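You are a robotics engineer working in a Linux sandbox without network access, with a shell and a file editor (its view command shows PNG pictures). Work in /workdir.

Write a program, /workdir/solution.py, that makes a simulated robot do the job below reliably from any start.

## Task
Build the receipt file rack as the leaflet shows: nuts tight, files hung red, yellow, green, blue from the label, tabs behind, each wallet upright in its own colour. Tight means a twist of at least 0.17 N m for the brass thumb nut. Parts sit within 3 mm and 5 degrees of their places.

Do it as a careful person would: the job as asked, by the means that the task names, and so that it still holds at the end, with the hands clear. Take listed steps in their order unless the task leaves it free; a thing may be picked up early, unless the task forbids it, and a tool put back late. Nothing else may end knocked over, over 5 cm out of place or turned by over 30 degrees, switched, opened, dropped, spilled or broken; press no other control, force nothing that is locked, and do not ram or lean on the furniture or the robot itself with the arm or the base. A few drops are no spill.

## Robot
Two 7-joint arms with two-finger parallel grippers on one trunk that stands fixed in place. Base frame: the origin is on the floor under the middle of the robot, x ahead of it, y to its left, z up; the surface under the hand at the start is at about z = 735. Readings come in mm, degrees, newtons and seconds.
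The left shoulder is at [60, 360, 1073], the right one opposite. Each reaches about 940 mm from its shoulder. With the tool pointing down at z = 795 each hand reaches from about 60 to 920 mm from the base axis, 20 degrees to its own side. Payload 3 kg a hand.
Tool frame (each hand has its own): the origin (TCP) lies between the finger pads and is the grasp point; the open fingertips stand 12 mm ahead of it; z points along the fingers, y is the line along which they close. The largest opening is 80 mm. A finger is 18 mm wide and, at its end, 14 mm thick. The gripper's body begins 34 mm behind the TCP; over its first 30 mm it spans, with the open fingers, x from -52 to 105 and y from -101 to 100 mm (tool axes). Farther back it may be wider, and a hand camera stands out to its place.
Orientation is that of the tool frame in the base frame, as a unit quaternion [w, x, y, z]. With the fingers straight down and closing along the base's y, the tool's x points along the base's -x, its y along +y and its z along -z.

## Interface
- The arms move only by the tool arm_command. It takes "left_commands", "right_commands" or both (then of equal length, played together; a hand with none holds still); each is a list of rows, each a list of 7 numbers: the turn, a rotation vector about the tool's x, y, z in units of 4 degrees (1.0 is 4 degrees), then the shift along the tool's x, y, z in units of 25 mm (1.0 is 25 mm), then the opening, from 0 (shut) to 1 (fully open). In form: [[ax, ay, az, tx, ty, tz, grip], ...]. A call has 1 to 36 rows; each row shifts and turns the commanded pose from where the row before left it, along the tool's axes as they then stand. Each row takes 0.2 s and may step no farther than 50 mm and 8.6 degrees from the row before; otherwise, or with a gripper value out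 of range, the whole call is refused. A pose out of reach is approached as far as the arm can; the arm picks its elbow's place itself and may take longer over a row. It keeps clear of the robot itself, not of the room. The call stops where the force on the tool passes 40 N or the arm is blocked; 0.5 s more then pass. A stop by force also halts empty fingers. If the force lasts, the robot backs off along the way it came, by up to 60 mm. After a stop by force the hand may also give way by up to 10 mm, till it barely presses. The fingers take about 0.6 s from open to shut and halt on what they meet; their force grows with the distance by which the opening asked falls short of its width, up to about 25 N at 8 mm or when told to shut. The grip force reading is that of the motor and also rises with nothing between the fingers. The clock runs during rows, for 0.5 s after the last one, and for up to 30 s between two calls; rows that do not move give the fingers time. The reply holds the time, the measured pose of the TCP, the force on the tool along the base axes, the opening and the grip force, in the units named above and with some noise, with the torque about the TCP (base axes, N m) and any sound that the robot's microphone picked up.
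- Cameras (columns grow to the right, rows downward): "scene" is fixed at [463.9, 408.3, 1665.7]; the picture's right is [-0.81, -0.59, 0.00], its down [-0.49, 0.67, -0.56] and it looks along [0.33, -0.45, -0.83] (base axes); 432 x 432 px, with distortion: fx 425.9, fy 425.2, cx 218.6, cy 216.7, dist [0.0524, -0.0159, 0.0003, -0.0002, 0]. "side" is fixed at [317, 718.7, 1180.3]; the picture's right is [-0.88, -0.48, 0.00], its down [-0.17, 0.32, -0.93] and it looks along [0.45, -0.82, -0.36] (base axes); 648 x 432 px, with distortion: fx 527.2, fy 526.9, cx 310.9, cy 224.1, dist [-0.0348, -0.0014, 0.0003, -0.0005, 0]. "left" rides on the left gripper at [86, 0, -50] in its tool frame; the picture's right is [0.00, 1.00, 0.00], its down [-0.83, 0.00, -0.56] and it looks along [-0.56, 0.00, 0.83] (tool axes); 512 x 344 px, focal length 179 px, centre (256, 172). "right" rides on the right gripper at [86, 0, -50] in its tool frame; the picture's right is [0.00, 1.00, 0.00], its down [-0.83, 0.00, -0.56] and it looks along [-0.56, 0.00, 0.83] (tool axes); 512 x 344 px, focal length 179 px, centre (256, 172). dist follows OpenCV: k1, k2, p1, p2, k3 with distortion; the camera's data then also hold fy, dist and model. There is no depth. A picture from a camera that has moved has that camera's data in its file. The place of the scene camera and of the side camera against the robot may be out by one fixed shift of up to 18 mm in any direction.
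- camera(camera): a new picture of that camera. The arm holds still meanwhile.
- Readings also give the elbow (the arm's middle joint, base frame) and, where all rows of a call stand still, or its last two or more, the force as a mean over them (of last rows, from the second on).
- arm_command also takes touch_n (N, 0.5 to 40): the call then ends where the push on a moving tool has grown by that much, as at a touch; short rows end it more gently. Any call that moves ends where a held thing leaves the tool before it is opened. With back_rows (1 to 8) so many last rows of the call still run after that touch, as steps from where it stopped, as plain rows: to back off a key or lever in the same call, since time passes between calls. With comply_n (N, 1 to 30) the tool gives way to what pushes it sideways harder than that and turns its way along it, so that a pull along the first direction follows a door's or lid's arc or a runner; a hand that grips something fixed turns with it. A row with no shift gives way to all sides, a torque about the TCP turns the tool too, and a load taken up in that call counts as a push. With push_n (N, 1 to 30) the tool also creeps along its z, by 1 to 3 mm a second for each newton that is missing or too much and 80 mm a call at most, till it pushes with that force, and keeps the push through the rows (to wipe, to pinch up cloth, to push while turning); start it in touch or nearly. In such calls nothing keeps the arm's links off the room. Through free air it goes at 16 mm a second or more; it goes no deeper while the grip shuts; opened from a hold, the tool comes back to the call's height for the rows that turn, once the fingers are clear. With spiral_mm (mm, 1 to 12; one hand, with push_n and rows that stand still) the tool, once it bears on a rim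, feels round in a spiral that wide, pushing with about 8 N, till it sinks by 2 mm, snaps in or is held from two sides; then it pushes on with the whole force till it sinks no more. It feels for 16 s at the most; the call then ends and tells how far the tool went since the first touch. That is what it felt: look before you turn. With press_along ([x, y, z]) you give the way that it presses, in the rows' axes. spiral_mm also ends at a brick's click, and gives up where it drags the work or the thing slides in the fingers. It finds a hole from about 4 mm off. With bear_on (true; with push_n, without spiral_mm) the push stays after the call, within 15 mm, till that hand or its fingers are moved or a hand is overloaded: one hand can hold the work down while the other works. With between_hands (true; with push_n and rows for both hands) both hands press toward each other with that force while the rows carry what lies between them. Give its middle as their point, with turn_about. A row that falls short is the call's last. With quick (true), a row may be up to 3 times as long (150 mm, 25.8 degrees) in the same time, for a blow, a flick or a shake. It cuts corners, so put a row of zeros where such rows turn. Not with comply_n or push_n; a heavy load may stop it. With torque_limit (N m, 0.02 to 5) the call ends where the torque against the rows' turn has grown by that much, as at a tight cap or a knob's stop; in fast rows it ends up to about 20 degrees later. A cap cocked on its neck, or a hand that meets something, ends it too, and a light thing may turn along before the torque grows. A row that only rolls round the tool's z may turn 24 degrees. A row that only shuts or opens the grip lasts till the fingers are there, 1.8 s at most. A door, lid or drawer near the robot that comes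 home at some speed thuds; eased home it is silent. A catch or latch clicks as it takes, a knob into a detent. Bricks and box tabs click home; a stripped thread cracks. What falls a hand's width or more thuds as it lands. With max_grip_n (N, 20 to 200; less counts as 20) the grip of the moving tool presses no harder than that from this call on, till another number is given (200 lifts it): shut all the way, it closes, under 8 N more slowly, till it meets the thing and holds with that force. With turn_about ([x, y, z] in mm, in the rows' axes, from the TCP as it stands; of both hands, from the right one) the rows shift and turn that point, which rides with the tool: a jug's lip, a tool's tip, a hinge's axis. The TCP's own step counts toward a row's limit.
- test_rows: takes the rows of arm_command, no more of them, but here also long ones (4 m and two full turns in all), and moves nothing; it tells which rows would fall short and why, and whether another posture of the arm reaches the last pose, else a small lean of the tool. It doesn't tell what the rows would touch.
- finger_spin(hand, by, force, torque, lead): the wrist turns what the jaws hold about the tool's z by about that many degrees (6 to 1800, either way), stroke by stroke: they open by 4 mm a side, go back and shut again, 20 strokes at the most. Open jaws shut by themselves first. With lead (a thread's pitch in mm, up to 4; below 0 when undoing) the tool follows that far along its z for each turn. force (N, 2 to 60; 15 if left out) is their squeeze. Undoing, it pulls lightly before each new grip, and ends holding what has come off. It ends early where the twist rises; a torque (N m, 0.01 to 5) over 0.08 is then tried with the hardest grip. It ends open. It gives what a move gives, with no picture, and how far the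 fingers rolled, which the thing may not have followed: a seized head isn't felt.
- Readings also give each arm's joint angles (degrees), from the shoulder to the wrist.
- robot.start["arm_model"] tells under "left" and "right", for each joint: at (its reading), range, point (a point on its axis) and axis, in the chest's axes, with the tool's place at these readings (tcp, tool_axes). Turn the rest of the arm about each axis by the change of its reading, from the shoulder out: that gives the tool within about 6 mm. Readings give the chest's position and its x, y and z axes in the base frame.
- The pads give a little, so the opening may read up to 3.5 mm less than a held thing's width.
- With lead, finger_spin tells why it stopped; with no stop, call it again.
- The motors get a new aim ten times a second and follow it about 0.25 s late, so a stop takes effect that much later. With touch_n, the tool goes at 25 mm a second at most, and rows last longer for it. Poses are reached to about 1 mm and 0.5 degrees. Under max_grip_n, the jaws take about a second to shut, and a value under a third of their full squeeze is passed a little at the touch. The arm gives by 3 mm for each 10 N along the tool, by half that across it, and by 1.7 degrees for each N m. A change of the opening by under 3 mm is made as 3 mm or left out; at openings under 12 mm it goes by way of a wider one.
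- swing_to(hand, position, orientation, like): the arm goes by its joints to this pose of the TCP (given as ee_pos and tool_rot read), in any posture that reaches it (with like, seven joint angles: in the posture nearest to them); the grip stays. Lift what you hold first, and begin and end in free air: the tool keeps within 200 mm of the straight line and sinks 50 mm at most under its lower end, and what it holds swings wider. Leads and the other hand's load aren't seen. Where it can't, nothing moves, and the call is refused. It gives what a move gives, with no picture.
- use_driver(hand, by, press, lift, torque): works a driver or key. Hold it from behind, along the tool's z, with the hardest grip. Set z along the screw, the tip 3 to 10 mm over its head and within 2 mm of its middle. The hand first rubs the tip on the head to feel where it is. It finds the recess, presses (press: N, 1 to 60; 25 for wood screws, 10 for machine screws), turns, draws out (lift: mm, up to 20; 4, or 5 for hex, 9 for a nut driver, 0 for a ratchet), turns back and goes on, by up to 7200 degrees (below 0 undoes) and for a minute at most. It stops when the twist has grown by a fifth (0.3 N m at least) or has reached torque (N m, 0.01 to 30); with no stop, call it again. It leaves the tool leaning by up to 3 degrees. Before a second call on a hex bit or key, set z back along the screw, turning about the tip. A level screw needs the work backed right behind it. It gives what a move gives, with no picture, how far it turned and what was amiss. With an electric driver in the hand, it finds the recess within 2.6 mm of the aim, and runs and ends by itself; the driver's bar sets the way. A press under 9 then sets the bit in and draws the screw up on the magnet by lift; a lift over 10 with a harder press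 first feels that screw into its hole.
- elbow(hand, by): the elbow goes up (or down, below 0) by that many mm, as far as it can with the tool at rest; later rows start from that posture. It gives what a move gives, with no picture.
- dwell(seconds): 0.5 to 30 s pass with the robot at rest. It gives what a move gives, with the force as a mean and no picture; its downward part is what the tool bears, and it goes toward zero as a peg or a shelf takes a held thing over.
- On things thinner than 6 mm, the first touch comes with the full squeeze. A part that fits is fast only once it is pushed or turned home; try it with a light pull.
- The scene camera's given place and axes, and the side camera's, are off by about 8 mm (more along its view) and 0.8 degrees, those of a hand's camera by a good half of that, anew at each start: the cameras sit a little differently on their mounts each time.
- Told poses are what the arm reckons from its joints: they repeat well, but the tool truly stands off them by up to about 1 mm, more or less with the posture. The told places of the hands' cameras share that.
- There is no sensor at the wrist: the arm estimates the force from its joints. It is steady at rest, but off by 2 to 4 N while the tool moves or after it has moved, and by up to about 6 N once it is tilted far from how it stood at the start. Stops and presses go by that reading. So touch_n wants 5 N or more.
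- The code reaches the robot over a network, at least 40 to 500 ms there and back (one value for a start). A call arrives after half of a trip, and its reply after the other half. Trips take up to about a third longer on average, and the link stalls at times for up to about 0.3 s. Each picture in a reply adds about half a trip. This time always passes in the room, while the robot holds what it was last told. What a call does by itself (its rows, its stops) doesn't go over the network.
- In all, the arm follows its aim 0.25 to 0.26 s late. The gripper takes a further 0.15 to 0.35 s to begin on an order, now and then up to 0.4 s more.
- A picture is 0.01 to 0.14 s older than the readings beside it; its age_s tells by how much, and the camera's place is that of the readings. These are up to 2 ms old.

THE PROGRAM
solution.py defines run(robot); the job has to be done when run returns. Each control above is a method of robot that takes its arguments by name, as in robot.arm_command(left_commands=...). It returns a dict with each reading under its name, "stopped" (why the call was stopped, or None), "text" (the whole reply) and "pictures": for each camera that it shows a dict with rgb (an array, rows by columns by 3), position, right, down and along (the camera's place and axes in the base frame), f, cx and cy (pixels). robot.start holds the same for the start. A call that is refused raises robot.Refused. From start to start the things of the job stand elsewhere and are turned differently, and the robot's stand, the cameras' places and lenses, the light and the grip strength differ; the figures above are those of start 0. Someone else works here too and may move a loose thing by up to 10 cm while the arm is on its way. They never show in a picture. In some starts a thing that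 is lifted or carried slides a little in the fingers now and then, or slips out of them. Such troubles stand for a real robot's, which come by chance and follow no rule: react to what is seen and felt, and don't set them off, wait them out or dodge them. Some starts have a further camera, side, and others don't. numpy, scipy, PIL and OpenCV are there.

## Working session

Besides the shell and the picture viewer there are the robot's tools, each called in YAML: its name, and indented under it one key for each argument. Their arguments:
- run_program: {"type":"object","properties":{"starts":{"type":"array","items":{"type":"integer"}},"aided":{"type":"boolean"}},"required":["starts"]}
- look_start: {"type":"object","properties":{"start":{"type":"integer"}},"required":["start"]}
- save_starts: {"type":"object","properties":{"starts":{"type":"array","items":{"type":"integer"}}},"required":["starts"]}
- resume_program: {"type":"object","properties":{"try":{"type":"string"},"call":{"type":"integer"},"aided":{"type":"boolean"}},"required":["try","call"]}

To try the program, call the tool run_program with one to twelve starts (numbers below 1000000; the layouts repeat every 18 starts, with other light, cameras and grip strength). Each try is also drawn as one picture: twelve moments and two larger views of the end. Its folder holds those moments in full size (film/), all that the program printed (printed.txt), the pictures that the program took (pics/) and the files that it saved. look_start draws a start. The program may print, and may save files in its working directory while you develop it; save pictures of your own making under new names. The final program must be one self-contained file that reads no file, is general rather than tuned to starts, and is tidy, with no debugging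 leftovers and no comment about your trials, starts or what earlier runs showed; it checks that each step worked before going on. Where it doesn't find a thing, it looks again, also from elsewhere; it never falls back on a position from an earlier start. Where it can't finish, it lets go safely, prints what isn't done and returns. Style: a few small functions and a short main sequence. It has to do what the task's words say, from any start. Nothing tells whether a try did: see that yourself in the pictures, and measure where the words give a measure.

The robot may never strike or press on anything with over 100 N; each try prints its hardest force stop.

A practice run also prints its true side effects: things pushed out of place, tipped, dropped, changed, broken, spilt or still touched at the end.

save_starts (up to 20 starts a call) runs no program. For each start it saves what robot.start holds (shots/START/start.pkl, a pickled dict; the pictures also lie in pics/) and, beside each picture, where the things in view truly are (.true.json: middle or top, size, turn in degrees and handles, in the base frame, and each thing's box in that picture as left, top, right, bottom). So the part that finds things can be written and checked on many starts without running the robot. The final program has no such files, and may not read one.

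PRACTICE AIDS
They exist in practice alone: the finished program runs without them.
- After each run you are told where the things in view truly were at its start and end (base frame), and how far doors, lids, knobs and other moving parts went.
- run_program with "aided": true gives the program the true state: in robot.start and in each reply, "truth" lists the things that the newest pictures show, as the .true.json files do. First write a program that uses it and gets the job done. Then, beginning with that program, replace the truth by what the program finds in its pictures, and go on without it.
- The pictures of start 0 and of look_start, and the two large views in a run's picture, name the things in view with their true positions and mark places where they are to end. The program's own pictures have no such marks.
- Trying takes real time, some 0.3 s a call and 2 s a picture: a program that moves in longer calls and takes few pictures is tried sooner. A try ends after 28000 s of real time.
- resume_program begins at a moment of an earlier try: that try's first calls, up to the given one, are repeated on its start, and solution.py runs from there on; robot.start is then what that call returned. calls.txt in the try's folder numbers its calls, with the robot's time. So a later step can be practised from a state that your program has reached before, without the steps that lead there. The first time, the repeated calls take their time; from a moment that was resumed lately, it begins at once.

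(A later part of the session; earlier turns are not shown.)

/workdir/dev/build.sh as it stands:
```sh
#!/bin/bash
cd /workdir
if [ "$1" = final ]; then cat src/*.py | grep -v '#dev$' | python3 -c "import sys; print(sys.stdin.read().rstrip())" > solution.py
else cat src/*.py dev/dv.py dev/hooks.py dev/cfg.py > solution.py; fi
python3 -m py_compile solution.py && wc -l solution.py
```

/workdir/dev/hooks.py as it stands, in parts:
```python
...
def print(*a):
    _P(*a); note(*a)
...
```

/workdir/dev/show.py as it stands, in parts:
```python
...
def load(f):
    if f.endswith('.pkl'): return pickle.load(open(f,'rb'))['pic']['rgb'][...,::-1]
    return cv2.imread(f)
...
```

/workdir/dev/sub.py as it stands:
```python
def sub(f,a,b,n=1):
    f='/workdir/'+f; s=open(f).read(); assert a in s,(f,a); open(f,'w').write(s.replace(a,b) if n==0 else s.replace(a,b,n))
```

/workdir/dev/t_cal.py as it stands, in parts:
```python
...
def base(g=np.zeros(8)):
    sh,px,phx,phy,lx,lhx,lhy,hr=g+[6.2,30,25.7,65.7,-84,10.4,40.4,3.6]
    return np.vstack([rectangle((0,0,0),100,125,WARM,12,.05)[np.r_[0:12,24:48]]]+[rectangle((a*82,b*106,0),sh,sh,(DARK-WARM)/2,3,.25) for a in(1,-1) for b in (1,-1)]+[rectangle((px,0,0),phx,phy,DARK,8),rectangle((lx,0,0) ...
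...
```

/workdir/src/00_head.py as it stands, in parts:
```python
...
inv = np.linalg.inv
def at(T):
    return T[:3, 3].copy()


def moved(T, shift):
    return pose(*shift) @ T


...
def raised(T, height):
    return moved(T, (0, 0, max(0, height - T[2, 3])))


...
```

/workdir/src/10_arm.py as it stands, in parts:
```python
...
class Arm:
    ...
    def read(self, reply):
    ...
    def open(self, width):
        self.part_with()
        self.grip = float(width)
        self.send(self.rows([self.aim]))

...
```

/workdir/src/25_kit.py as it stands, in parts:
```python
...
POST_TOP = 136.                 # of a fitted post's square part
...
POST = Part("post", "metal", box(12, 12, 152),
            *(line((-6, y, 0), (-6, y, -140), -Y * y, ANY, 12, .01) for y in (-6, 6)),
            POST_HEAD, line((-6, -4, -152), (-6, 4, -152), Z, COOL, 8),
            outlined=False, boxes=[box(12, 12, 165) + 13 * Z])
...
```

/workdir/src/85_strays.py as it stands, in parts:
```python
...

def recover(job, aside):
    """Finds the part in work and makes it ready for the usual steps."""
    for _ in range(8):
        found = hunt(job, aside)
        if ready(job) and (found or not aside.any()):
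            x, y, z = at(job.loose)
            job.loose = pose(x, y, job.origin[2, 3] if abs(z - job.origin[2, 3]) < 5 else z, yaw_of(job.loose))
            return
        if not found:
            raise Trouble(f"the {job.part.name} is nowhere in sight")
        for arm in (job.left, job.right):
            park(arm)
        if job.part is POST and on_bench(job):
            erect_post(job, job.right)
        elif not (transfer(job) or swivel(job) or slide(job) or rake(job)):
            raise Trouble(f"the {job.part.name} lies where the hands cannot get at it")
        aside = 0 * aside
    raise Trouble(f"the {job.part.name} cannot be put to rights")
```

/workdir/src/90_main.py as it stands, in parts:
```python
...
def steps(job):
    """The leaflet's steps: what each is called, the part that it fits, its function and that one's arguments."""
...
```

```bash
cd /workdir; cat src/40_weight.py src/55_rails.py src/60_nuts.py | cut -c1-130
```

```text
# ---------------------------------------------------------------- weight

WEIGHT_GRIP = hand(-8, 0, -2, 0, 22)


def take_weight(job, arm):
    """Picks the weight up, after sliding it out from where the wallets or the wall hinder the arm."""
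    arm.grip = 80.
    T = seek(arm, WEIGHT, job.loose, [(130, 6), (220, 6), FIX, (90, 9), FIX], hand(560, job.loose[1, 3], 1000))
    for _ in range(5):
        T = T if abs(yaw_of(T) + 15) < 90 else T @ pose(yaw=180)
        tool = T @ WEIGHT_GRIP
        foremost = apply(tool, HAND[:3, 0])[..., 0].max()
        by = vec(min(0, job.kit[0, 3] - 87 - foremost), max(0, 25 - off_wall(job, tool)), 0)
        hindered = np.linalg.norm(by) > 3
        if hindered:
            arm.move(hand(*at(T) + (-20, 0, 130), 0, 15))
        else:
            arm.move(moved(tool, (0, 0, 160)), moved(tool, (0, 0, 90)))
        seen = seek(arm, WEIGHT, T, [(110, 5), (110, 5), FIX, (90, 9), FIX], arm.aim)
        if distance(seen, T) > 12 or abs(yaw_of(inv(T) @ seen)) > 8:
            arm.move(raised(arm.aim, 930))
        elif hindered:
            drag(arm, at(seen), by + 4 * unit(by), 18)
            seen, arm.grip = moved(seen, by), 80.
        else:
            return grasp(job, arm, seen, WEIGHT_GRIP)
        T = seen
    raise Trouble("the weight cannot be got at")


def carry_weight(job, arm, seat):
    """Goes round the posts, over the rails, to just above the pocket."""
    lane = job.kit @ pose(-205, -40, 70)
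    arm.glide(raised(arm.aim, lane[2, 3] - 33), step=15)
    arm.glide(shifted_to(arm.aim, lane[0, 3], arm.aim[1, 3]), shifted_to(arm.aim, *at(lane)[:2]),
              shifted_to(holding_at(arm, moved(seat, (0, 0, 36))), lane[0, 3], lane[1, 3] + 60), step=25)


def lower_weight(job, arm):
    """Dips one corner of the held weight into the pocket, nests it there, and levels the rest."""
    def corner(x, y, z, pitch, tip):
        return holding_at(arm, job.base @ pose(*POCKET + (x - 25.7, y - 65.7, z), 0, pitch)
                          @ pose(0, 0, 0, 90, tip) @ pose(65, -25, 30))

    for _ in range(3):
        arm.move(corner(3, 4, 20, 8, 3), corner(3, 4, 7, 8, 3), step=25)
        sight(job, arm)
        arm.move(corner(3, 4, 5, 8, 3), within=1.5)
        if not arm.meets(corner(3, 4, -4, 8, 3)):
            arm.glide(corner(3, -1, -4, 8, 3), corner(3, -.5, -4, 8, 0), corner(-.7, -.5, -4, 8, 0), step=2, turn=1)
            pitch = reachable(arm, (2, 3, 4, 5, 6, 7, 8), lambda pitch: corner(0, 0, -11, pitch, 0))
            arm.feel(corner(-.3, 0, -10.5, pitch, 0), 8, 1)
            arm.open(64)
            return arm.move(moved(arm.aim, (0, 0, 40)))
    raise Trouble("the weight does not go into its pocket")


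def set_weight(job):
    arm = job.use(job.right)
    arm.grip = 80.
    arm.move(raised(arm.aim, 950), job.base @ hand(-70, 0, 130, 0, 10))
    find_base(job, arm.look())
    seat = pose(*POCKET + (0, 0, 14), 90)
    if distance(job.loose, job.base @ seat) > 8:
        arm.move(hand(560, job.base[1, 3] - 100, 1000))
        take_weight(job, arm)
        carry_weight(job, arm, job.base @ seat)
        lower_weight(job, arm)
    arm.move(job.base @ hand(*at(seat) + (-15, 0, 50), 0, 20))
    high = probe(arm, apply(job.base, at(seat) - (5, 0, 0)), 20)
    note("weight high", high)  #dev
    arm.glide(moved(arm.aim, (0, 0, 40)))
    if abs(high) > 2.5:
        raise Trouble("the weight does not lie flat in its pocket")
    return seat


# ---------------------------------------------------------------- rails

RAIL_GRIP = hand(0, 0, 0)


def take_rail(job, arm):
    """Takes the rail off its rests, after sliding it away from the base if need be."""
    T, clear = pose(*at(job.loose), yaw_of(job.kit) - 90 * arm.side), job.base[0, 3] - 144
    for _ in range(3):
        arm.grip = 26.
        arm.move(raised(arm.aim, 980), raised(T @ RAIL_GRIP, 980))
        T = seek(arm, RAIL, T, [(30, 3), (21, 3), FIX, (12, 3), FIX], T @ hand(0, 0, 110))
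        if T[0, 3] < clear + 6:
            grasp(job, arm, T, RAIL_GRIP)
            arm.glide(moved(arm.aim, (0, 0, 12)), step=6)
            return arm.glide(moved(arm.aim, (0, 0, 190)), step=30)
        arm.move(hand(*at(T) + (-50, 0, 210), -90 * arm.side), hand(*at(T) + (-40, 0, 210), 0, 25),
                 hand(*at(T) + (-40, 0, 60), 0, 25))
        drag(arm, at(T), X * (clear - T[0, 3]), 6)
        T = job.loose = shifted_to(T, clear, T[1, 3])
    raise Trouble("a rail cannot be got at")


def set_rail(job, arm):
    seat = pose(0, 106 * arm.side, RAIL_TOP)

    def above(height):
        return holding_at(arm, job.base @ moved(seat, (0, 0, height)))

    take_rail(job, job.use(arm))
    arm.move(above(50), above(19))
    for _ in range(3):
        find_base(job, sight(job, arm), 2)
        arm.move(above(16), within=1)
        if arm.feel(above(1), 5, 2):
            arm.press(arm.aim, 10, spiral_mm=2)
        arm.press(arm.aim, 10)
        rest = arm.tool[2, 3] - max(above(0)[2, 3], job.base[2, 3] + RAIL_TOP)
        note("rail rest", rest)  #dev
        if rest < 2:
            arm.open(30)
            arm.glide(moved(arm.aim, (0, 0, 40)))
            return seat
        arm.move(above(19))
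    raise Trouble("a rail does not go over its studs")


# ---------------------------------------------------------------- nuts

THREAD = 6.2                    # length of the thread that a nut runs down, at 1 mm a turn
TIGHT = .17                     # twist of a tight nut, in N m
LEAN = 25.                      # pitch of the hand with which the far nuts are within reach
HANDOVER = pose(-190, 0, -8)    # a place between the rests that both arms reach

# A loose post leans in its socket, mostly across the rail, so its stud may stand at any of these spots.
SPOTS = sorted(grid((4, 2), (7, 1.15), FIX)[::2], key=lambda spot: np.hypot(2 * spot[0], spot[1]))


def nut_grip(yaw=0., pitch=LEAN):
    return hand(0, 0, 2.5, yaw, pitch)


def free_turns(job, arm, T):
    """The turns of an upright nut in which the usual grip has room."""
    turns, things = [pose(*at(T), yaw) for yaw in range(-50, 51, 10)], obstacles(job)
    return [T for T in turns if fits(job, arm, moved(T @ nut_grip(), (0, 0, 2)), 29, things)]


def take_nut(job, arm, ranges):
    """Takes a nut from the mat, with the fingers turned so that they miss its neighbours, and lifts it."""
    def crowding(T):
        tips = apply(T, np.vstack([grid((10, 2), (7, 2), FIX) + y * Y for y in (-23, 23)]))
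        return np.mean(arm.view.pick(brass, tips) * arm.view.pick(brass, tips - 10 * Z)) + abs(yaw_of(T)) / 2000

    arm.grip, T = 29., job.loose
    job.use(arm).move(raised(arm.aim, 960), hand(590, T[1, 3], 960))
    T = seek(arm, NUT, pose(*at(T)), ranges, hand(590, T[1, 3], 930))
    T = seek(arm, NUT, T, [(10, 2), (10, 2), FIX, FIX, FIX], moved(T @ nut_grip(), (-25, 0, 55)))
    job.loose, brass, turns = T, arm.view.likeness("brass"), free_turns(job, arm, T)
    if not turns:
        raise Trouble("the nut lies where the fingers have no room")
    grasp(job, arm, min(turns, key=crowding), nut_grip())
    arm.glide(moved(arm.aim, (0, 0, 20)), hand(job.kit[0, 3] - 190, T[1, 3], MAT + 45, 0, LEAN), step=25)


def fetch_nut(job, arm, socket):
    """The nuts lie on the left; for the right arm, the left one puts one down between the rests.

    A nut is carried round the open files, not over them.
    """
    place, carrier = job.kit @ HANDOVER, job.left
    if arm is job.left or distance(job.loose, place) > 30:
        take_nut(job, carrier, [(40, 4), (130, 4), FIX, FIX, FIX])
    if carrier.holding and arm is job.right:
        down = holding_at(carrier, place)
        carrier.glide(moved(down, (0, 0, 28)), moved(down, (0, 0, 10)), step=25)
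        carrier.feel(moved(down, (0, 0, -3)))
        carrier.open(36)
    if arm is job.right:
        take_nut(job, arm, [(20, 4), (20, 4), FIX, FIX, FIX])
    before = shifted_to(arm.aim, arm.aim[0, 3], apply(job.base, socket)[1])
    arm.glide(before, raised(before, 960), step=30)


def wrench(job, arm, socket, height, share, pitch):
    """The hand on a nut at that height, at a share from 1 to -1 of the widest stroke that it reaches."""
    def turned(swing):
        return pose(*point) @ nut_grip(heading + swing, pitch)

    point = apply(job.base, socket + (0, 0, height))
    heading = np.degrees(np.arctan2(*(point - arm.shoulder)[1::-1]))
    return turned(share * reachable(arm, range(60 if pitch else 90, 19, -2), turned))


def stroke(arm, end, back):
    """Grips, turns to the end pose, lets go and turns back; all about the upright through the nut."""
    rows, turn = [], 8.5 if end[2, 2] > -.99 else 20
    for grip, target in ((0., arm.aim), (0., end), (0., end), (32., end), (32., back)):
        arm.grip = grip
        rows += arm.rows([target], turn=turn)
    arm.part_with()
    if arm.send(rows):
        raise Trouble("the hand met something while it turned a nut")


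def nut_height(job, arm, socket, height):
    """Measures how high a nut stands on its stud."""
    view = arm.look()
    T, full = search(view, NUT, pose(*apply(job.base, socket + (0, 0, height)), yaw_of(arm.tool)),
                     [FIX, (2, 1), (6, 1), FIX, FIX])
    edges = NUT.edges(T, view)
    x, share = fit([view], lambda x, _: placed(edges, T @ pose(*x)), (.08, 1, 1), (3, 2, 1.5))
    note("nut", view.call, at(inv(job.base) @ T @ pose(*x)) - socket, full, share)  #dev
    if full < .6 or share < .4:
        raise Trouble("the nut is not on its stud")
    return at(inv(job.base) @ T @ pose(*x))[2]


def twist(arm):
    """Turns the nut on a little, and measures the twist that is still on the resting fingers till they open."""
    arm.shut(NUT.thickness, nut_grip())
    arm.holding = False
    arm.glide(about(at(arm.aim), -12 * Z) @ arm.aim)
    gripping = arm.torque[2]
    arm.open(32)
    note("twist", gripping - arm.torque[2])  #dev
    return gripping - arm.torque[2]


def catches(arm):
    """Gives a nut that touches its stud a small turn, and tells whether the rail then follows a light pull."""
    arm.press(about(at(arm.aim), -20 * Z) @ arm.aim, 6)
    before, start = arm.look(), at(arm.tool)
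    arm.glide(moved(arm.aim, (0, 0, 8)), step=2)
    after, points = arm.look(), (start - 25 * Z + grid((6, 1), (6, 1), (5, 1)))[None]
    was, swayed = sample(before.rgb, before.project(points)), points + grid(FIX, (3, .5), FIX)[:, None]
    stayed, followed = (np.abs(sample(after.rgb, after.project(swayed + shift)) - was).mean((1, 2)).min()
                        for shift in (0, at(arm.tool) - start))
    note("catch", before.call, after.call, at(arm.tool) - start, stayed, followed)  #dev
    return followed < .95 * stayed


def start_nut(job, arm, socket):
    """Feels for the stud with the held nut till the thread catches, and draws the post upright with it."""
    def hold(spot, height, share):
        return moved(wrench(job, arm, socket + spot, NUT_TOP + THREAD + height, share, LEAN), (0, 0, slid))

    slid = 0
    arm.move(hold(0, 35, 0), hold(0, 14, 0))
    sight(job, arm)
    slid = at(inv(arm.load) @ inv(nut_grip()))[2]
    for spot in SPOTS:
        arm.move(hold(spot, 5, .8), within=1)
        touched = arm.feel(hold(spot, -3, .8), 5, 2)
        note("nut on", spot, at(inv(job.base) @ arm.tool @ arm.load) - socket, slid)  #dev
        if touched and catches(arm):
            arm.press(hold(0, 0, -1), 6)
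            return arm.open(32)
        arm.glide(raised(arm.aim, hold(0, 5, 0)[2, 3]))
    raise Trouble("a nut does not catch on its stud")


def tighten(job, arm, socket):
    """Runs a nut down its stud and turns on, with the full grip, till it holds the twist.

    Much of the twist goes out of the fingers as they come to rest. So a nut is also tight when
    they have slid round it, against a lesser reading, in three rounds.
    """
    def hold(share, pitch=LEAN if socket[0] > 0 else 0):
        return wrench(job, arm, socket, height, share, pitch)

    height, resisted = NUT_TOP + THREAD, 0
    for _ in range(12):
        arm.move(hold(0, LEAN))
        height = max(NUT_TOP, nut_height(job, arm, socket, height))
        arm.move(hold(1), within=1.5)
        gain = (yaw_of(hold(1)) - yaw_of(hold(-1))) / 360
        strokes = int((height - NUT_TOP + .5) / gain) + 1
        for _ in range(min(strokes, 8)):
            height = max(NUT_TOP, height - gain)
            stroke(arm, hold(-1), hold(1))
        if strokes <= 8:
            held = max(twist(arm) for _ in range(5))
            resisted += held > .07
            if held > TIGHT + .04 or resisted == 3:
                return arm.move(moved(arm.aim, (0, 0, 30)), hand(*at(arm.aim) + (-60, 0, 60), 0, 15))
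    raise Trouble("a nut does not become tight")


def set_nut(job, socket):
    arm, seat = job.left if socket[1] > 0 else job.right, pose(*socket + (0, 0, NUT_TOP))
    if distance(job.loose, job.base @ seat) > 12:
        check_base(job, job.left)
        fetch_nut(job, arm, socket)
        start_nut(job, arm, socket)
    else:
        arm.grip = 32.
        job.use(arm).move(raised(arm.aim, 980), wrench(job, arm, socket, NUT_TOP + 50, 0, LEAN))
    tighten(job, arm, socket)
    return seat
```

```bash
cd /workdir; python3 - <<'E'
exec(open('/workdir/dev/sub.py').read())
sub('src/85_strays.py','''def recover(job, aside):
    """Finds the part in work and makes it ready for the usual steps."""
''','''def landing(job):
    """The pose of the part in work if it has fallen straight down on the mat or, being a post, into a socket."""
    x, y, _ = place = np.abs(at(inv(job.base) @ job.loose))
    if x > 100 or y > 125:
        return raised(job.loose, min(job.loose[2, 3], job.origin[2, 3]))
    if job.part is POST and np.linalg.norm((place - FAR_LEFT)[:2]) < 8:
        return raised(job.loose, min(job.loose[2, 3], job.base[2, 3] + POST_TOP))
    return job.loose


def recover(job, aside):
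    """Finds the part in work and makes it ready for the usual steps."""
    job.loose = landing(job)
''')
E
grep -n "def raised" -A4 src/00_head.py; grep -n "def distance" -A3 src/00_head.py
cat > dev/cfg.py <<'E'
LAST=8
def before(job,i,step):
    seed=int(abs(job.robot.start['pictures']['scene']['position'][0])*10)
    natural=abs(job.robot.start['pictures']['scene']['position'][0]-SCENE191)<.05
    DROP[:]=[None,'']
    if i in (6,8) and not natural: DROP[:]=[2+(seed+i)%5,'post']
E
python3 -c "
import json;print('SCENE191=%r'%json.load(open('runs/084_start191/pics/000_scene.json'))['position'][0])" >> dev/cfg.py; cat dev/cfg.py; dev/build.sh dev
```

```text
92:def raised(T, height):
93-    return moved(T, (0, 0, max(0, height - T[2, 3])))
94-
95-
96-def distance(A, B):
96:def distance(A, B):
97-    return np.linalg.norm(at(A) - at(B))
98-
99-
LAST=8
def before(job,i,step):
    seed=int(abs(job.robot.start['pictures']['scene']['position'][0])*10)
    natural=abs(job.robot.start['pictures']['scene']['position'][0]-SCENE191)<.05
    DROP[:]=[None,'']
    if i in (6,8) and not natural: DROP[:]=[2+(seed+i)%5,'post']
SCENE191=503.7
2083 solution.py
```

```bash
cd /workdir; python3 - <<'E'
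exec(open('/workdir/dev/sub.py').read())
sub('src/85_strays.py','''    x, y, _ = place = np.abs(at(inv(job.base) @ job.loose))
    if x > 100 or y > 125:
        return raised(job.loose, min(job.loose[2, 3], job.origin[2, 3]))
    if job.part is POST and np.linalg.norm((place - FAR_LEFT)[:2]) < 8:
        return raised(job.loose, min(job.loose[2, 3], job.base[2, 3] + POST_TOP))
    return job.loose
''','''    (x, y, z), fall = np.abs(at(inv(job.base) @ job.loose)), 0
    if x > 100 or y > 125:
        fall = job.loose[2, 3] - job.origin[2, 3]
    elif job.part is POST and np.hypot(x - FAR_LEFT[0], y - FAR_LEFT[1]) < 8:
        fall = z - POST_TOP
    return moved(job.loose, -max(0, fall) * Z)
''')
E
dev/build.sh dev
```

```text
2083 solution.py
```

run_program:
  starts: [191,180,181,182,183,184,186,188]

```text
start 191: the program ran to its end; ended at 356 s after 241 calls; force stops 0; side effects: none; picture: runs/085_start191/film.png
truly, at the start (base frame, mm): granite weight middle [638.0, -258.0, 759.0], turned -114.0 degrees; square post middle [720.0, -168.0, 826.0], turned -90.0 degrees; square post middle [775.0, -168.0, 826.0], turned -90.0 degrees; square post middle [830.0, -168.0, 826.0], turned -90.0 degrees; square post middle [885.0, -168.0, 826.0], turned -90.0 degrees; file rail middle [610.0, 14.0, 755.0], turned -90.0 degrees; file rail middle [657.0, 14.0, 755.0], turned -90.0 degrees; red receipt file middle [795.0, 287.0, 817.0], turned 0.0 degrees; red paper wallet middle [810.0, -283.0, 812.0], turned 0.0 degrees; yellow receipt file middle [795.0, 419.0, 817.0], turned 0.0 degrees; yellow paper wallet middle [810.0, -387.0, 812.0], turned 0.0 degrees; green receipt file middle [795.0, 221.0, 817.0], turned 0.0 degrees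; green paper wallet middle [810.0, -231.0, 812.0], turned 0.0 degrees; blue receipt file middle [795.0, 353.0, 817.0], turned 0.0 degrees; blue paper wallet middle [810.0, -335.0, 812.0], turned 0.0 degrees; brass thumb nut middle [630.0, 379.0, 751.0], turned -90.0 degrees
truly, at the end (base frame, mm): granite weight middle [802.0, 12.0, 765.0], turned -90.0 degrees; square post middle [855.0, 118.0, 832.0], turned -90.0 degrees; square post middle [691.0, 119.0, 832.0], turned -90.0 degrees; square post middle [690.0, -93.0, 832.0], turned -90.0 degrees; square post middle [854.0, -94.0, 832.0], turned -90.0 degrees; file rail middle [610.0, 14.0, 755.0], turned -90.0 degrees; file rail middle [657.0, 14.0, 755.0], turned -90.0 degrees; red receipt file middle [795.0, 287.0, 817.0], turned 0.0 degrees; red paper wallet middle [810.0, -283.0, 812.0], turned 0.0 degrees; yellow receipt file middle [795.0, 419.0, 817.0], turned 0.0 degrees; yellow paper wallet middle [810.0, -387.0, 812.0], turned 0.0 degrees; green receipt file middle [795.0, 221.0, 817.0], turned 0.0 degrees; green paper wallet middle [810.0, -231.0, 812.0], turned 0.0 degrees; blue receipt file middle [795.0, 353.0, 817.0], turned 0.0 degrees; blue paper wallet middle [810.0, -335.0, 812.0], turned 0.0 degrees; brass thumb nut middle [630.0, 379.0, 751.0], turned -90.0 degrees

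start 180: the program ran to its end; ended at 491 s after 318 calls; force stops 0; side effects: none; picture: runs/085_start180/film.png
truly, at the start (base frame, mm): granite weight middle [614.0, -413.0, 759.0], turned -114.0 degrees; square post middle [720.0, -268.0, 826.0], turned -90.0 degrees; square post middle [775.0, -268.0, 826.0], turned -90.0 degrees; square post middle [830.0, -268.0, 826.0], turned -90.0 degrees; square post middle [885.0, -268.0, 826.0], turned -90.0 degrees; file rail middle [610.0, -86.0, 755.0], turned -90.0 degrees; file rail middle [657.0, -86.0, 755.0], turned -90.0 degrees; red receipt file middle [795.0, 187.0, 817.0], turned 0.0 degrees; red paper wallet middle [810.0, -383.0, 812.0], turned 0.0 degrees; yellow receipt file middle [795.0, 319.0, 817.0], turned 0.0 degrees; yellow paper wallet middle [810.0, -487.0, 812.0], turned 0.0 degrees; green receipt file middle [795.0, 121.0, 817.0], turned 0.0 degrees; green paper wallet middle [810.0, -331.0, 812.0], turned 0.0 degrees; blue receipt file middle [795.0, 253.0, 817.0], turned 0.0 degrees; blue paper wallet middle [810.0, -435.0, 812.0], turned 0.0 degrees; brass thumb nut middle [630.0, 279.0, 751.0], turned -90.0 degrees
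truly, at the end (base frame, mm): granite weight middle [803.0, -88.0, 765.0], turned -90.0 degrees; square post middle [855.0, 18.0, 832.0], turned -90.0 degrees; square post middle [691.0, 19.0, 832.0], turned 90.0 degrees; square post middle [690.0, -193.0, 832.0], turned -90.0 degrees; square post middle [854.0, -194.0, 832.0], turned -90.0 degrees; file rail middle [610.0, -86.0, 755.0], turned -90.0 degrees; file rail middle [657.0, -86.0, 755.0], turned -90.0 degrees; red receipt file middle [795.0, 187.0, 817.0], turned 0.0 degrees; red paper wallet middle [810.0, -383.0, 812.0], turned 0.0 degrees; yellow receipt file middle [795.0, 319.0, 817.0], turned 0.0 degrees; yellow paper wallet middle [810.0, -487.0, 812.0], turned 0.0 degrees; green receipt file middle [795.0, 121.0, 817.0], turned 0.0 degrees; green paper wallet middle [810.0, -331.0, 812.0], turned 0.0 degrees; blue receipt file middle [795.0, 253.0, 817.0], turned 0.0 degrees; blue paper wallet middle [810.0, -435.0, 812.0], turned 0.0 degrees; brass thumb nut middle [630.0, 279.0, 751.0], turned -90.0 degrees
the near left post: the post slipped out of the fingers

start 181: the program ran to its end; ended at 321 s after 248 calls; force stops 0; side effects: none; picture: runs/085_start181/film.png
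truly, at the start (base frame, mm): granite weight middle [612.0, -281.0, 759.0], turned 171.0 degrees; square post middle [720.0, -168.0, 826.0], turned -90.0 degrees; square post middle [775.0, -168.0, 826.0], turned -90.0 degrees; square post middle [830.0, -168.0, 826.0], turned -90.0 degrees; square post middle [885.0, -168.0, 826.0], turned -90.0 degrees; file rail middle [610.0, 14.0, 755.0], turned -90.0 degrees; file rail middle [657.0, 14.0, 755.0], turned -90.0 degrees; red receipt file middle [795.0, 287.0, 817.0], turned 0.0 degrees; red paper wallet middle [810.0, -283.0, 812.0], turned 0.0 degrees; yellow receipt file middle [795.0, 419.0, 817.0], turned 0.0 degrees; yellow paper wallet middle [810.0, -387.0, 812.0], turned 0.0 degrees; green receipt file middle [795.0, 221.0, 817.0], turned 0.0 degrees; green paper wallet middle [810.0, -231.0, 812.0], turned 0.0 degrees; blue receipt file middle [795.0, 353.0, 817.0], turned 0.0 degrees; blue paper wallet middle [810.0, -335.0, 812.0], turned 0.0 degrees; brass thumb nut middle [630.0, 379.0, 751.0], turned -90.0 degrees
truly, at the end (base frame, mm): granite weight middle [802.0, 14.0, 765.0], turned -90.0 degrees; square post middle [854.0, 119.0, 832.0], turned -90.0 degrees; square post middle [690.0, 120.0, 832.0], turned -90.0 degrees; square post middle [690.0, -92.0, 832.0], turned -90.0 degrees; square post middle [854.0, -92.0, 832.0], turned -90.0 degrees; file rail middle [610.0, 14.0, 755.0], turned -90.0 degrees; file rail middle [657.0, 14.0, 755.0], turned -90.0 degrees; red receipt file middle [795.0, 287.0, 817.0], turned 0.0 degrees; red paper wallet middle [810.0, -283.0, 812.0], turned 0.0 degrees; yellow receipt file middle [795.0, 419.0, 817.0], turned 0.0 degrees; yellow paper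 wallet middle [810.0, -387.0, 812.0], turned 0.0 degrees; green receipt file middle [795.0, 221.0, 817.0], turned 0.0 degrees; green paper wallet middle [810.0, -231.0, 812.0], turned 0.0 degrees; blue receipt file middle [795.0, 353.0, 817.0], turned 0.0 degrees; blue paper wallet middle [810.0, -335.0, 812.0], turned 0.0 degrees; brass thumb nut middle [630.0, 379.0, 751.0], turned -90.0 degrees
the far right post: the post slipped out of the fingers

start 182: the program ran to its end; ended at 735 s after 485 calls; force stops 2, the hardest at 44 N; side effects: fr post2 is still touched; picture: runs/085_start182/film.png
truly, at the start (base frame, mm): granite weight middle [663.0, -397.0, 759.0], turned -99.0 degrees; square post middle [720.0, -268.0, 826.0], turned -90.0 degrees; square post middle [775.0, -268.0, 826.0], turned -90.0 degrees; square post middle [830.0, -268.0, 826.0], turned -90.0 degrees; square post middle [885.0, -268.0, 826.0], turned -90.0 degrees; file rail middle [610.0, -86.0, 755.0], turned -90.0 degrees; file rail middle [657.0, -86.0, 755.0], turned -90.0 degrees; red receipt file middle [795.0, 187.0, 817.0], turned 0.0 degrees; red paper wallet middle [810.0, -383.0, 812.0], turned 0.0 degrees; yellow receipt file middle [795.0, 319.0, 817.0], turned 0.0 degrees; yellow paper wallet middle [810.0, -487.0, 812.0], turned 0.0 degrees; green receipt file middle [795.0, 121.0, 817.0], turned 0.0 degrees; green paper wallet middle [810.0, -331.0, 812.0], turned 0.0 degrees; blue receipt file middle [795.0, 253.0, 817.0], turned 0.0 degrees; blue paper wallet middle [810.0, -435.0, 812.0], turned 0.0 degrees; brass thumb nut middle [639.0, 283.0, 751.0], turned -100.0 degrees
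truly, at the end (base frame, mm): granite weight middle [823.0, -86.0, 765.0], turned 98.0 degrees; square post middle [860.0, 27.0, 832.0], turned -82.0 degrees; square post middle [697.0, 3.0, 832.0], turned -82.0 degrees; square post middle [724.0, -207.0, 832.0], turned -82.0 degrees; square post middle [890.0, -184.0, 772.0], turned -57.0 degrees; file rail middle [610.0, -86.0, 755.0], turned -90.0 degrees; file rail middle [657.0, -86.0, 755.0], turned -90.0 degrees; red receipt file middle [795.0, 187.0, 817.0], turned 0.0 degrees; red paper wallet middle [810.0, -383.0, 812.0], turned 0.0 degrees; yellow receipt file middle [795.0, 319.0, 817.0], turned 0.0 degrees; yellow paper wallet middle [810.0, -487.0, 812.0], turned 0.0 degrees; green receipt file middle [795.0, 121.0, 817.0], turned 0.0 degrees; green paper wallet middle [810.0, -331.0, 812.0], turned 0.0 degrees; blue receipt file middle [795.0, 253.0, 817.0], turned 0.0 degrees; blue paper wallet middle [810.0, -435.0, 812.0], turned 0.0 degrees; brass thumb nut middle [639.0, 283.0, 751.0], turned -100.0 degrees
the near left post: the post slipped out of the fingers
the far right post: the post slipped out of the fingers
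the far right post: the fingers came down on the post
the far right post: the fingers came down on the post
the far right post: the fingers came down on the post
the far right post: the fingers came down on the post
the far right post: the post is nowhere in sight
the far right post: the right hand met something on its way
the far right post: the post is nowhere in sight
the far right post: the right hand met something on its way
NOT DONE the far right post

start 183: the program ran to its end; ended at 584 s after 413 calls; force stops 0; side effects: none; picture: runs/085_start183/film.png
truly, at the start (base frame, mm): granite weight middle [672.0, -371.0, 759.0], turned -108.0 degrees; square post middle [720.0, -168.0, 826.0], turned -90.0 degrees; square post middle [775.0, -168.0, 826.0], turned -90.0 degrees; square post middle [830.0, -168.0, 826.0], turned -90.0 degrees; square post middle [885.0, -168.0, 826.0], turned -90.0 degrees; file rail middle [610.0, 14.0, 755.0], turned -90.0 degrees; file rail middle [657.0, 14.0, 755.0], turned -90.0 degrees; red receipt file middle [795.0, 287.0, 817.0], turned 0.0 degrees; red paper wallet middle [810.0, -283.0, 812.0], turned 0.0 degrees; yellow receipt file middle [795.0, 419.0, 817.0], turned 0.0 degrees; yellow paper wallet middle [810.0, -387.0, 812.0], turned 0.0 degrees; green receipt file middle [795.0, 221.0, 817.0], turned 0.0 degrees; green paper wallet middle [810.0, -231.0, 812.0], turned 0.0 degrees; blue receipt file middle [795.0, 353.0, 817.0], turned 0.0 degrees; blue paper wallet middle [810.0, -335.0, 812.0], turned 0.0 degrees; brass thumb nut middle [630.0, 379.0, 751.0], turned -90.0 degrees
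truly, at the end (base frame, mm): granite weight middle [802.0, 11.0, 765.0], turned -90.0 degrees; square post middle [854.0, 116.0, 832.0], turned -90.0 degrees; square post middle [690.0, 116.0, 832.0], turned 90.0 degrees; square post middle [690.0, -95.0, 832.0], turned -91.0 degrees; square post middle [854.0, -96.0, 832.0], turned -90.0 degrees; file rail middle [610.0, 14.0, 755.0], turned -90.0 degrees; file rail middle [657.0, 14.0, 755.0], turned -90.0 degrees; red receipt file middle [795.0, 287.0, 817.0], turned 0.0 degrees; red paper wallet middle [810.0, -283.0, 812.0], turned 0.0 degrees; yellow receipt file middle [795.0, 419.0, 817.0], turned 0.0 degrees; yellow paper wallet middle [810.0, -387.0, 812.0], turned 0.0 degrees; green receipt file middle [795.0, 221.0, 817.0], turned 0.0 degrees; green paper wallet middle [810.0, -231.0, 812.0], turned 0.0 degrees; blue receipt file middle [795.0, 353.0, 817.0], turned 0.0 degrees; blue paper wallet middle [810.0, -335.0, 812.0], turned 0.0 degrees; brass thumb nut middle [630.0, 379.0, 751.0], turned -90.0 degrees
the weight: the weight cannot be got at
the near left post: the post slipped out of the fingers

start 184: the program ran to its end; ended at 1232 s after 767 calls; force stops 0; side effects: none; picture: runs/085_start184/film.png
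truly, at the start (base frame, mm): granite weight middle [645.0, -433.0, 759.0], turned -115.0 degrees; square post middle [720.0, -218.0, 826.0], turned -90.0 degrees; square post middle [775.0, -218.0, 826.0], turned -90.0 degrees; square post middle [830.0, -218.0, 826.0], turned -90.0 degrees; square post middle [885.0, -218.0, 826.0], turned -90.0 degrees; file rail middle [610.0, -36.0, 755.0], turned -90.0 degrees; file rail middle [657.0, -36.0, 755.0], turned -90.0 degrees; red receipt file middle [795.0, 237.0, 817.0], turned 0.0 degrees; red paper wallet middle [810.0, -333.0, 812.0], turned 0.0 degrees; yellow receipt file middle [795.0, 369.0, 817.0], turned 0.0 degrees; yellow paper wallet middle [810.0, -437.0, 812.0], turned 0.0 degrees; green receipt file middle [795.0, 171.0, 817.0], turned 0.0 degrees; green paper wallet middle [810.0, -281.0, 812.0], turned 0.0 degrees; blue receipt file middle [795.0, 303.0, 817.0], turned 0.0 degrees; blue paper wallet middle [810.0, -385.0, 812.0], turned 0.0 degrees; brass thumb nut middle [630.0, 329.0, 751.0], turned -90.0 degrees
truly, at the end (base frame, mm): granite weight middle [803.0, -53.0, 765.0], turned -90.0 degrees; square post middle [855.0, 54.0, 832.0], turned -90.0 degrees; square post middle [691.0, 53.0, 832.0], turned 90.0 degrees; square post middle [692.0, -159.0, 832.0], turned -90.0 degrees; square post middle [856.0, -159.0, 832.0], turned 0.0 degrees; file rail middle [610.0, -36.0, 755.0], turned -90.0 degrees; file rail middle [657.0, -36.0, 755.0], turned -90.0 degrees; red receipt file middle [795.0, 237.0, 817.0], turned 0.0 degrees; red paper wallet middle [810.0, -333.0, 812.0], turned 0.0 degrees; yellow receipt file middle [795.0, 369.0, 817.0], turned 0.0 degrees; yellow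 paper wallet middle [810.0, -437.0, 812.0], turned 0.0 degrees; green receipt file middle [795.0, 171.0, 817.0], turned 0.0 degrees; green paper wallet middle [810.0, -281.0, 812.0], turned -1.0 degrees; blue receipt file middle [795.0, 303.0, 817.0], turned 0.0 degrees; blue paper wallet middle [810.0, -385.0, 812.0], turned 0.0 degrees; brass thumb nut middle [630.0, 329.0, 751.0], turned -90.0 degrees
the near left post: the post slipped out of the fingers
the near left post: the post slipped out of the fingers
the far right post: the post slipped out of the fingers
the far right post: the grip closed to 0.0 mm on a part of 12 mm
the far right post: the post cannot be put to rights
the far right post: the post slipped out of the fingers

start 186: the program ran to its end; ended at 3779 s after 1967 calls; force stops 0; side effects: none; picture: runs/085_start186/film.png
truly, at the start (base frame, mm): granite weight middle [644.0, -354.0, 759.0], turned 119.0 degrees; square post middle [720.0, -168.0, 826.0], turned -90.0 degrees; square post middle [775.0, -168.0, 826.0], turned -90.0 degrees; square post middle [830.0, -168.0, 826.0], turned -90.0 degrees; square post middle [885.0, -168.0, 826.0], turned -90.0 degrees; file rail middle [610.0, 14.0, 755.0], turned -90.0 degrees; file rail middle [657.0, 14.0, 755.0], turned -90.0 degrees; red receipt file middle [795.0, 287.0, 817.0], turned 0.0 degrees; red paper wallet middle [810.0, -283.0, 812.0], turned 0.0 degrees; yellow receipt file middle [795.0, 419.0, 817.0], turned 0.0 degrees; yellow paper wallet middle [810.0, -387.0, 812.0], turned 0.0 degrees; green receipt file middle [795.0, 221.0, 817.0], turned 0.0 degrees; green paper wallet middle [810.0, -231.0, 812.0], turned 0.0 degrees; blue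 receipt file middle [795.0, 353.0, 817.0], turned 0.0 degrees; blue paper wallet middle [810.0, -335.0, 812.0], turned 0.0 degrees; brass thumb nut middle [642.0, 397.0, 751.0], turned 102.0 degrees
truly, at the end (base frame, mm): granite weight middle [797.0, 12.0, 765.0], turned -90.0 degrees; square post middle [850.0, 117.0, 832.0], turned -90.0 degrees; square post middle [685.0, 118.0, 832.0], turned -90.0 degrees; square post middle [684.0, -94.0, 832.0], turned -90.0 degrees; square post middle [777.0, -167.0, 764.0], turned -90.0 degrees; file rail middle [605.0, 15.0, 755.0], turned -90.0 degrees; file rail middle [652.0, 15.0, 755.0], turned -90.0 degrees; red receipt file middle [791.0, 287.0, 817.0], turned 0.0 degrees; red paper wallet middle [804.0, -283.0, 812.0], turned 0.0 degrees; yellow receipt file middle [792.0, 419.0, 817.0], turned 0.0 degrees; yellow paper wallet middle [803.0, -387.0, 812.0], turned 0.0 degrees; green receipt file middle [791.0, 221.0, 817.0], turned 0.0 degrees; green paper wallet middle [804.0, -231.0, 812.0], turned 0.0 degrees; blue receipt file middle [791.0, 353.0, 817.0], turned 0.0 degrees; blue paper wallet middle [804.0, -335.0, 812.0], turned 0.0 degrees; brass thumb nut middle [639.0, 398.0, 751.0], turned 102.0 degrees
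the weight: the weight cannot be got at
the far right post: the post slipped out of the fingers
the far right post: the post cannot be put to rights
the far right post: the post cannot be put to rights
the far right post: the post is nowhere in sight
the far right post: the post cannot be put to rights
the far right post: the post cannot be put to rights
the far right post: the post cannot be put to rights
the far right post: no place is free to look from
the far right post: the post cannot be put to rights
NOT DONE the far right post

start 188: the program ran to its end; ended at 341 s after 259 calls; force stops 0; side effects: none; picture: runs/085_start188/film.png
truly, at the start (base frame, mm): granite weight middle [623.0, -286.0, 759.0], turned -12.0 degrees; square post middle [720.0, -118.0, 826.0], turned -90.0 degrees; square post middle [775.0, -118.0, 826.0], turned -90.0 degrees; square post middle [830.0, -118.0, 826.0], turned -90.0 degrees; square post middle [885.0, -118.0, 826.0], turned -90.0 degrees; file rail middle [610.0, 64.0, 755.0], turned -90.0 degrees; file rail middle [657.0, 64.0, 755.0], turned -90.0 degrees; red receipt file middle [795.0, 337.0, 817.0], turned 0.0 degrees; red paper wallet middle [810.0, -233.0, 812.0], turned 0.0 degrees; yellow receipt file middle [795.0, 469.0, 817.0], turned 0.0 degrees; yellow paper wallet middle [810.0, -337.0, 812.0], turned 0.0 degrees; green receipt file middle [795.0, 271.0, 817.0], turned 0.0 degrees; green paper wallet middle [810.0, -181.0, 812.0], turned 0.0 degrees; blue receipt file middle [795.0, 403.0, 817.0], turned 0.0 degrees; blue paper wallet middle [810.0, -285.0, 812.0], turned 0.0 degrees; brass thumb nut middle [630.0, 429.0, 751.0], turned -90.0 degrees
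truly, at the end (base frame, mm): granite weight middle [802.0, 63.0, 765.0], turned 90.0 degrees; square post middle [853.0, 169.0, 832.0], turned -90.0 degrees; square post middle [690.0, 168.0, 832.0], turned -90.0 degrees; square post middle [691.0, -44.0, 832.0], turned -90.0 degrees; square post middle [855.0, -43.0, 832.0], turned -90.0 degrees; file rail middle [610.0, 64.0, 755.0], turned -90.0 degrees; file rail middle [657.0, 64.0, 755.0], turned -90.0 degrees; red receipt file middle [795.0, 337.0, 817.0], turned 0.0 degrees; red paper wallet middle [810.0, -233.0, 812.0], turned 0.0 degrees; yellow receipt file middle [795.0, 469.0, 817.0], turned 0.0 degrees; yellow paper wallet middle [810.0, -337.0, 812.0], turned 0.0 degrees; green receipt file middle [795.0, 271.0, 817.0], turned 0.0 degrees; green paper wallet middle [810.0, -181.0, 812.0], turned 0.0 degrees; blue receipt file middle [795.0, 403.0, 817.0], turned 0.0 degrees; blue paper wallet middle [810.0, -285.0, 812.0], turned 0.0 degrees; brass thumb nut middle [630.0, 429.0, 751.0], turned -90.0 degrees
the far right post: the post slipped out of the fingers
```

```bash
cd /workdir; nproc; for s in 181 188 182 186; do echo == $s; grep -n -E "INJECT|LOST|match|hunted|\] post |transfer|slide|far right" runs/085_start$s/log.txt | tail -n +1 | awk '/INJECT/{c++} c>=1' | cut -c1-190 | head -34; done; for d in runs/084_start*; do echo $d $(stat -c %y $d/solution.py | cut -c12-19) $(stat -c %y $d/film.png | cut -c12-19) $(wc -l < $d/calls.txt); done
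```

```text
2
== 181
51:[172] INJECT post 2 4
56:[182] post rest -0.44
58:[190] post 190 [ 0.05 -0.39 -0.07  0.03] 1.0
63:[201] post rest 0.04
65:[209] post 209 [-0.21 -0.46 -0.08 -0.06] 0.95
66:[212] INJECT post 0 2
67:[214] LOST post [ 884.72 -167.14  968.52   -0.22    0.24    0.06] 0.0 after 4.2 [-0.3 -0.2 72. ]
68:[214] the far right post: the post slipped out of the fingers
74:[228] match post [222, 225, 228] [ 787.56 -139.65  827.46  -37.49    0.14   10.38] 0.76 0.3 0.32
75:[232] post 232 [-0.34  0.1  -0.08  0.03] 0.92
82:[244] post rest -1.53
== 188
51:[172] INJECT post 2 4
56:[182] post rest -0.55
58:[190] post 190 [ 0.07 -0.8  -0.09  0.07] 0.92
63:[202] post rest 0.36
65:[210] post 210 [ 0.09 -0.84 -0.05  0.04] 0.95
66:[214] INJECT post 0 2
67:[216] LOST post [ 884.92 -117.41  968.47    0.      0.24    0.  ] 0.0 after 4.2 [ 0.   0.3 72.2]
68:[216] the far right post: the post slipped out of the fingers
74:[230] match post [224, 227, 230] [784.51 -92.64 827.52 -40.27   2.87  12.97] 0.8 0.36 0.27
75:[234] post 234 [ 0.11 -0.58 -0.04  0.13] 0.65
82:[247] post rest 14.97
87:[255] post rest 0.51
== 182
56:[181] INJECT post 0 2
57:[183] LOST post [ 774.09 -268.05  967.72    0.39    0.24    0.14] 0.0 after 4.6 [-0.7  0.7 72.1]
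64:[197] match post [191, 194, 197] [ 792.55 -234.74  749.22  -28.31   88.63 -151.54] 0.94 0.44 0.36
65:[201] post 201 [ 0.32 -0.53 -0.01 -0.2 ] 0.72
70:[212] post rest 0.73
72:[220] post 220 [-0.01  0.17 -0.05 -0.06] 0.75
79:[231] post rest -0.08
81:[239] post 239 [ 0.5   0.17  0.02 -0.13] 0.75
82:[243] INJECT post 0 5
83:[245] LOST post [ 835.32 -210.78  968.92    0.33    0.13   -0.08] 0.0 after 5.3 [-49.9  57.2  72.1]
84:[245] the far right post: the post slipped out of the fingers
90:[259] match post [253, 256, 259] [ 860.81 -169.8   772.54 -175.63  -27.73   90.36] 1.0 0.94 0.66
91:[269] match post [263, 266, 269, 253, 256, 259] [ 859.24 -169.7   777.22   -4.43   87.67  -80.72] 1.0 1.0 0.91
93:[269] hunted post [852.82 -93.94 771.72   4.84   0.   -89.62] 89.62
96:[272] transfer right [ 858.66 -234.01  781.2   -85.16   -0.38   30.  ] [ 611.36 -420.82  762.    -89.96   -0.      0.  ] [  12.    0. -140.] 1012.0
103:[277] the far right post: the fingers came down on the post
104:[277]   where pinch:1670 <- transfer:1702 <- recover:1877 <- attempt:1923
112:[291] match post [285, 288, 291] [ 861.73 -169.98  771.43 -175.67  -16.33   90.96] 1.0 0.94 0.76
113:[300] match post [294, 297, 300, 285, 288, 291] [ 859.36 -169.96  777.38   -7.03   87.55  -77.86] 1.0 0.99 0.9
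115:[300] hunted post [852.6  -94.21 772.07   5.1    0.   -89.48] 89.48
118:[303] transfer right [ 859.08 -234.27  781.2   -84.9    -0.52   30.  ] [ 611.36 -420.82  762.    -89.96   -0.      0.  ] [  12.    0. -140.] 1012.0
125:[308] the far right post: the fingers came down on the post
126:[308]   where pinch:1670 <- transfer:1702 <- recover:1877 <- attempt:1923
134:[322] match post [316, 319, 322] [ 860.05 -169.78  772.08    4.35   28.23  -90.59] 1.0 0.93 0.73
135:[331] match post [325, 328, 331, 316, 319, 322] [ 856.85 -170.17  779.65   21.9    86.66 -108.61] 0.99 0.98 0.79
137:[331] hunted post [852.46 -94.42 772.24   3.31   0.   -91.07] 91.07
140:[334] transfer right [ 856.61 -234.96  781.76  -84.18   -3.26   30.05] [ 611.36 -421.52  757.97  -89.96   -5.      0.  ] [   7.97    0.   -140.7 ] 1007.97
147:[339] the far right post: the fingers came down on the post
148:[339]   where pinch:1670 <- transfer:1702 <- recover:1877 <- attempt:1923
156:[353] match post [347, 350, 353] [ 864.59 -168.81  772.29 -175.46   63.86   90.49] 1.0 0.93 0.97
157:[362] match post [356, 359, 362, 347, 350, 353] [ 862.51 -168.73  777.36   -5.08   88.16  -79.42] 1.0 0.97 0.9
159:[362] hunted post [855.23 -93.05 771.81   5.5    0.   -89.66] 89.66
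162:[365] slide right [ 868.19 -167.78  789.11    0.     20.      0.  ] [-10.09 -37.67   0.  ]
170:[382] match post [376, 379, 382] [ 857.54 -200.03  780.45  176.41  -23.59   90.24] 1.0 0.86 0.76
== 186
84:[252] INJECT post 2 4
89:[263] post rest -0.27
91:[271] post 271 [-0.4  -0.25 -0.11  0.08] 0.95
96:[283] post rest 0.31
98:[291] post 291 [-0.47  0.07 -0.1  -0.02] 0.85
99:[295] INJECT post 0 2
100:[297] LOST post [ 885.23 -166.91  968.24   -0.03    0.02   -0.11] 0.0 after 4.8 [ 0.2  0.7 72. ]
101:[297] the far right post: the post slipped out of the fingers
107:[311] match post [305, 308, 311] [ 810.44 -167.1   765.46   90.18    0.99   89.74] 0.85 0.64 0.74
108:[320] match post [314, 317, 320, 305, 308, 311] [ 811.25 -167.32  770.06   25.01   89.03  154.79] 0.92 0.81 0.94
110:[320] hunted post [ 735.17 -167.05  765.23   -0.21   89.12   -0.  ] 89.12
113:[323] slide right [ 811.27 -162.32  782.56  -90.     -0.      0.  ] [-75.   0.   0.]
121:[345] match post [339, 342, 345] [ 810.01 -167.21  770.35  -79.27   82.62   79.72] 0.99 0.84 0.81
122:[354] match post [348, 351, 354, 339, 342, 345] [ 808.74 -166.96  770.05   52.39   89.05  -52.35] 0.96 0.94 0.93
124:[354] hunted post [ 732.69 -167.02  764.82    0.04   89.42   -0.  ] 89.42
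127:[357] slide right [ 808.74 -161.96  782.55  -90.     -0.      0.  ] [-75.   0.   0.]
135:[379] match post [373, 376, 379] [ 809.97 -167.54  770.91  -83.3    82.07   83.04] 1.0 0.86 0.81
136:[388] match post [382, 385, 388, 373, 376, 379] [ 808.99 -167.22  769.39   48.13   89.45  -48.5 ] 0.96 0.94 0.93
138:[388] hunted post [ 732.95 -166.73  763.88   -0.37   89.64    0.  ] 89.64
141:[391] slide right [ 809.02 -162.22  781.89  -90.     -0.      0.  ] [-75.   0.   0.]
149:[412] match post [406, 409, 412] [ 810.18 -167.37  768.5   -71.28   84.84   71.16] 1.0 0.86 0.83
150:[421] match post [415, 418, 421, 406, 409, 412] [ 808.55 -167.24  770.06   18.26   89.22  -18.82] 0.94 0.93 0.94
152:[421] hunted post [ 732.49 -166.5   765.04   -0.56   89.26    0.  ] 89.26
155:[424] slide right [ 808.6  -162.24  782.56  -90.     -0.      0.  ] [-75.   0.   0.]
163:[446] match post [440, 443, 446] [ 809.99 -166.95  767.92  -90.15   -5.35   87.5 ] 1.0 0.84 0.81
164:[455] match post [449, 452, 455, 440, 443, 446] [ 808.67 -167.03  770.17   51.27   88.65  -51.65] 0.95 0.94 0.95
166:[455] hunted post [ 732.6  -166.52  765.29   -0.38   89.16   -0.  ] 89.16
169:[458] slide right [ 808.71 -162.03  782.67  -90.     -0.      0.  ] [-63.   0.   0.]
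177:[480] match post [474, 477, 480] [ 809.2  -167.18  770.22  -90.17   -2.95   88.55] 0.99 0.85 0.83
178:[489] match post [483, 486, 489, 474, 477, 480] [ 808.47 -167.13  770.04   46.9    88.88  -47.22] 0.97 0.96 0.91
180:[489] hunted post [ 732.4  -166.7   765.05   -0.32   89.24    0.  ] 89.24
183:[492] slide right [ 808.49 -162.13  782.54  -90.     -0.      0.  ] [-75.   0.   0.]
191:[514] match post [508, 511, 514] [ 809.41 -167.42  771.16  -90.14   -3.88   88.94] 1.0 0.85 0.8
192:[523] match post [517, 520, 523, 508, 511, 514] [ 808.42 -167.22  770.18   80.34   88.35  -80.55] 0.95 0.95 0.91
runs/084_start180 16:21:43 00:00:00 1004
runs/084_start181 16:21:25 00:00:00 1053
runs/084_start182 16:22:01 00:00:00 920
runs/084_start183 16:22:00 00:00:00 991
runs/084_start184 16:21:59 00:00:00 950
runs/084_start185 16:21:42 00:00:00 928
runs/084_start186 16:21:25 00:00:00 988
runs/084_start187 16:21:40 00:00:00 1242
runs/084_start188 16:21:25 00:00:00 1072
runs/084_start189 16:22:00 00:00:00 878
runs/084_start190 16:21:25 00:00:00 971
runs/084_start191 16:21:41 00:00:00 355
```

```bash
cd /workdir; echo "LAST=None" > dev/cfg.py; dev/build.sh final; diff /tmp/final_1625.py solution.py; awk 'length>120' solution.py | wc -l
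```

```text
1916 solution.py
1821a1822,1831
> def landing(job):
>     """The pose of the part in work if it has fallen straight down on the mat or, being a post, into a socket."""
>     (x, y, z), fall = np.abs(at(inv(job.base) @ job.loose)), 0
>     if x > 100 or y > 125:
>         fall = job.loose[2, 3] - job.origin[2, 3]
>     elif job.part is POST and np.hypot(x - FAR_LEFT[0], y - FAR_LEFT[1]) < 8:
>         fall = z - POST_TOP
>     return moved(job.loose, -max(0, fall) * Z)
> 
> 
1823a1834
>     job.loose = landing(job)
0
```

```bash
cd /workdir; for s in 191 181 182 184 186; do echo $s; for f in $(ls runs/085_start$s/v*.pkl | sed 's/.*\/v//;s/.pkl//' | sort -n | awk 'NR%45==1'); do echo -n "$f:$(stat -c %y runs/085_start$s/v$f.pkl | cut -c12-19) "; done; echo $(stat -c %y runs/085_start$s/log.txt | cut -c12-19); done
```

```text
191
5:17:01:36 17:07:35
181
5:17:01:41 17:07:40
182
4:17:02:23 266:17:08:41 17:14:20
184
5:17:01:41 255:17:07:42 494:17:14:10 736:17:21:05 17:21:46
186
4:17:01:42 279:17:08:30 545:17:17:00 793:17:24:52 1048:17:32:43 1313:17:41:15 1567:17:49:39 1839:17:59:42 18:04:13
```

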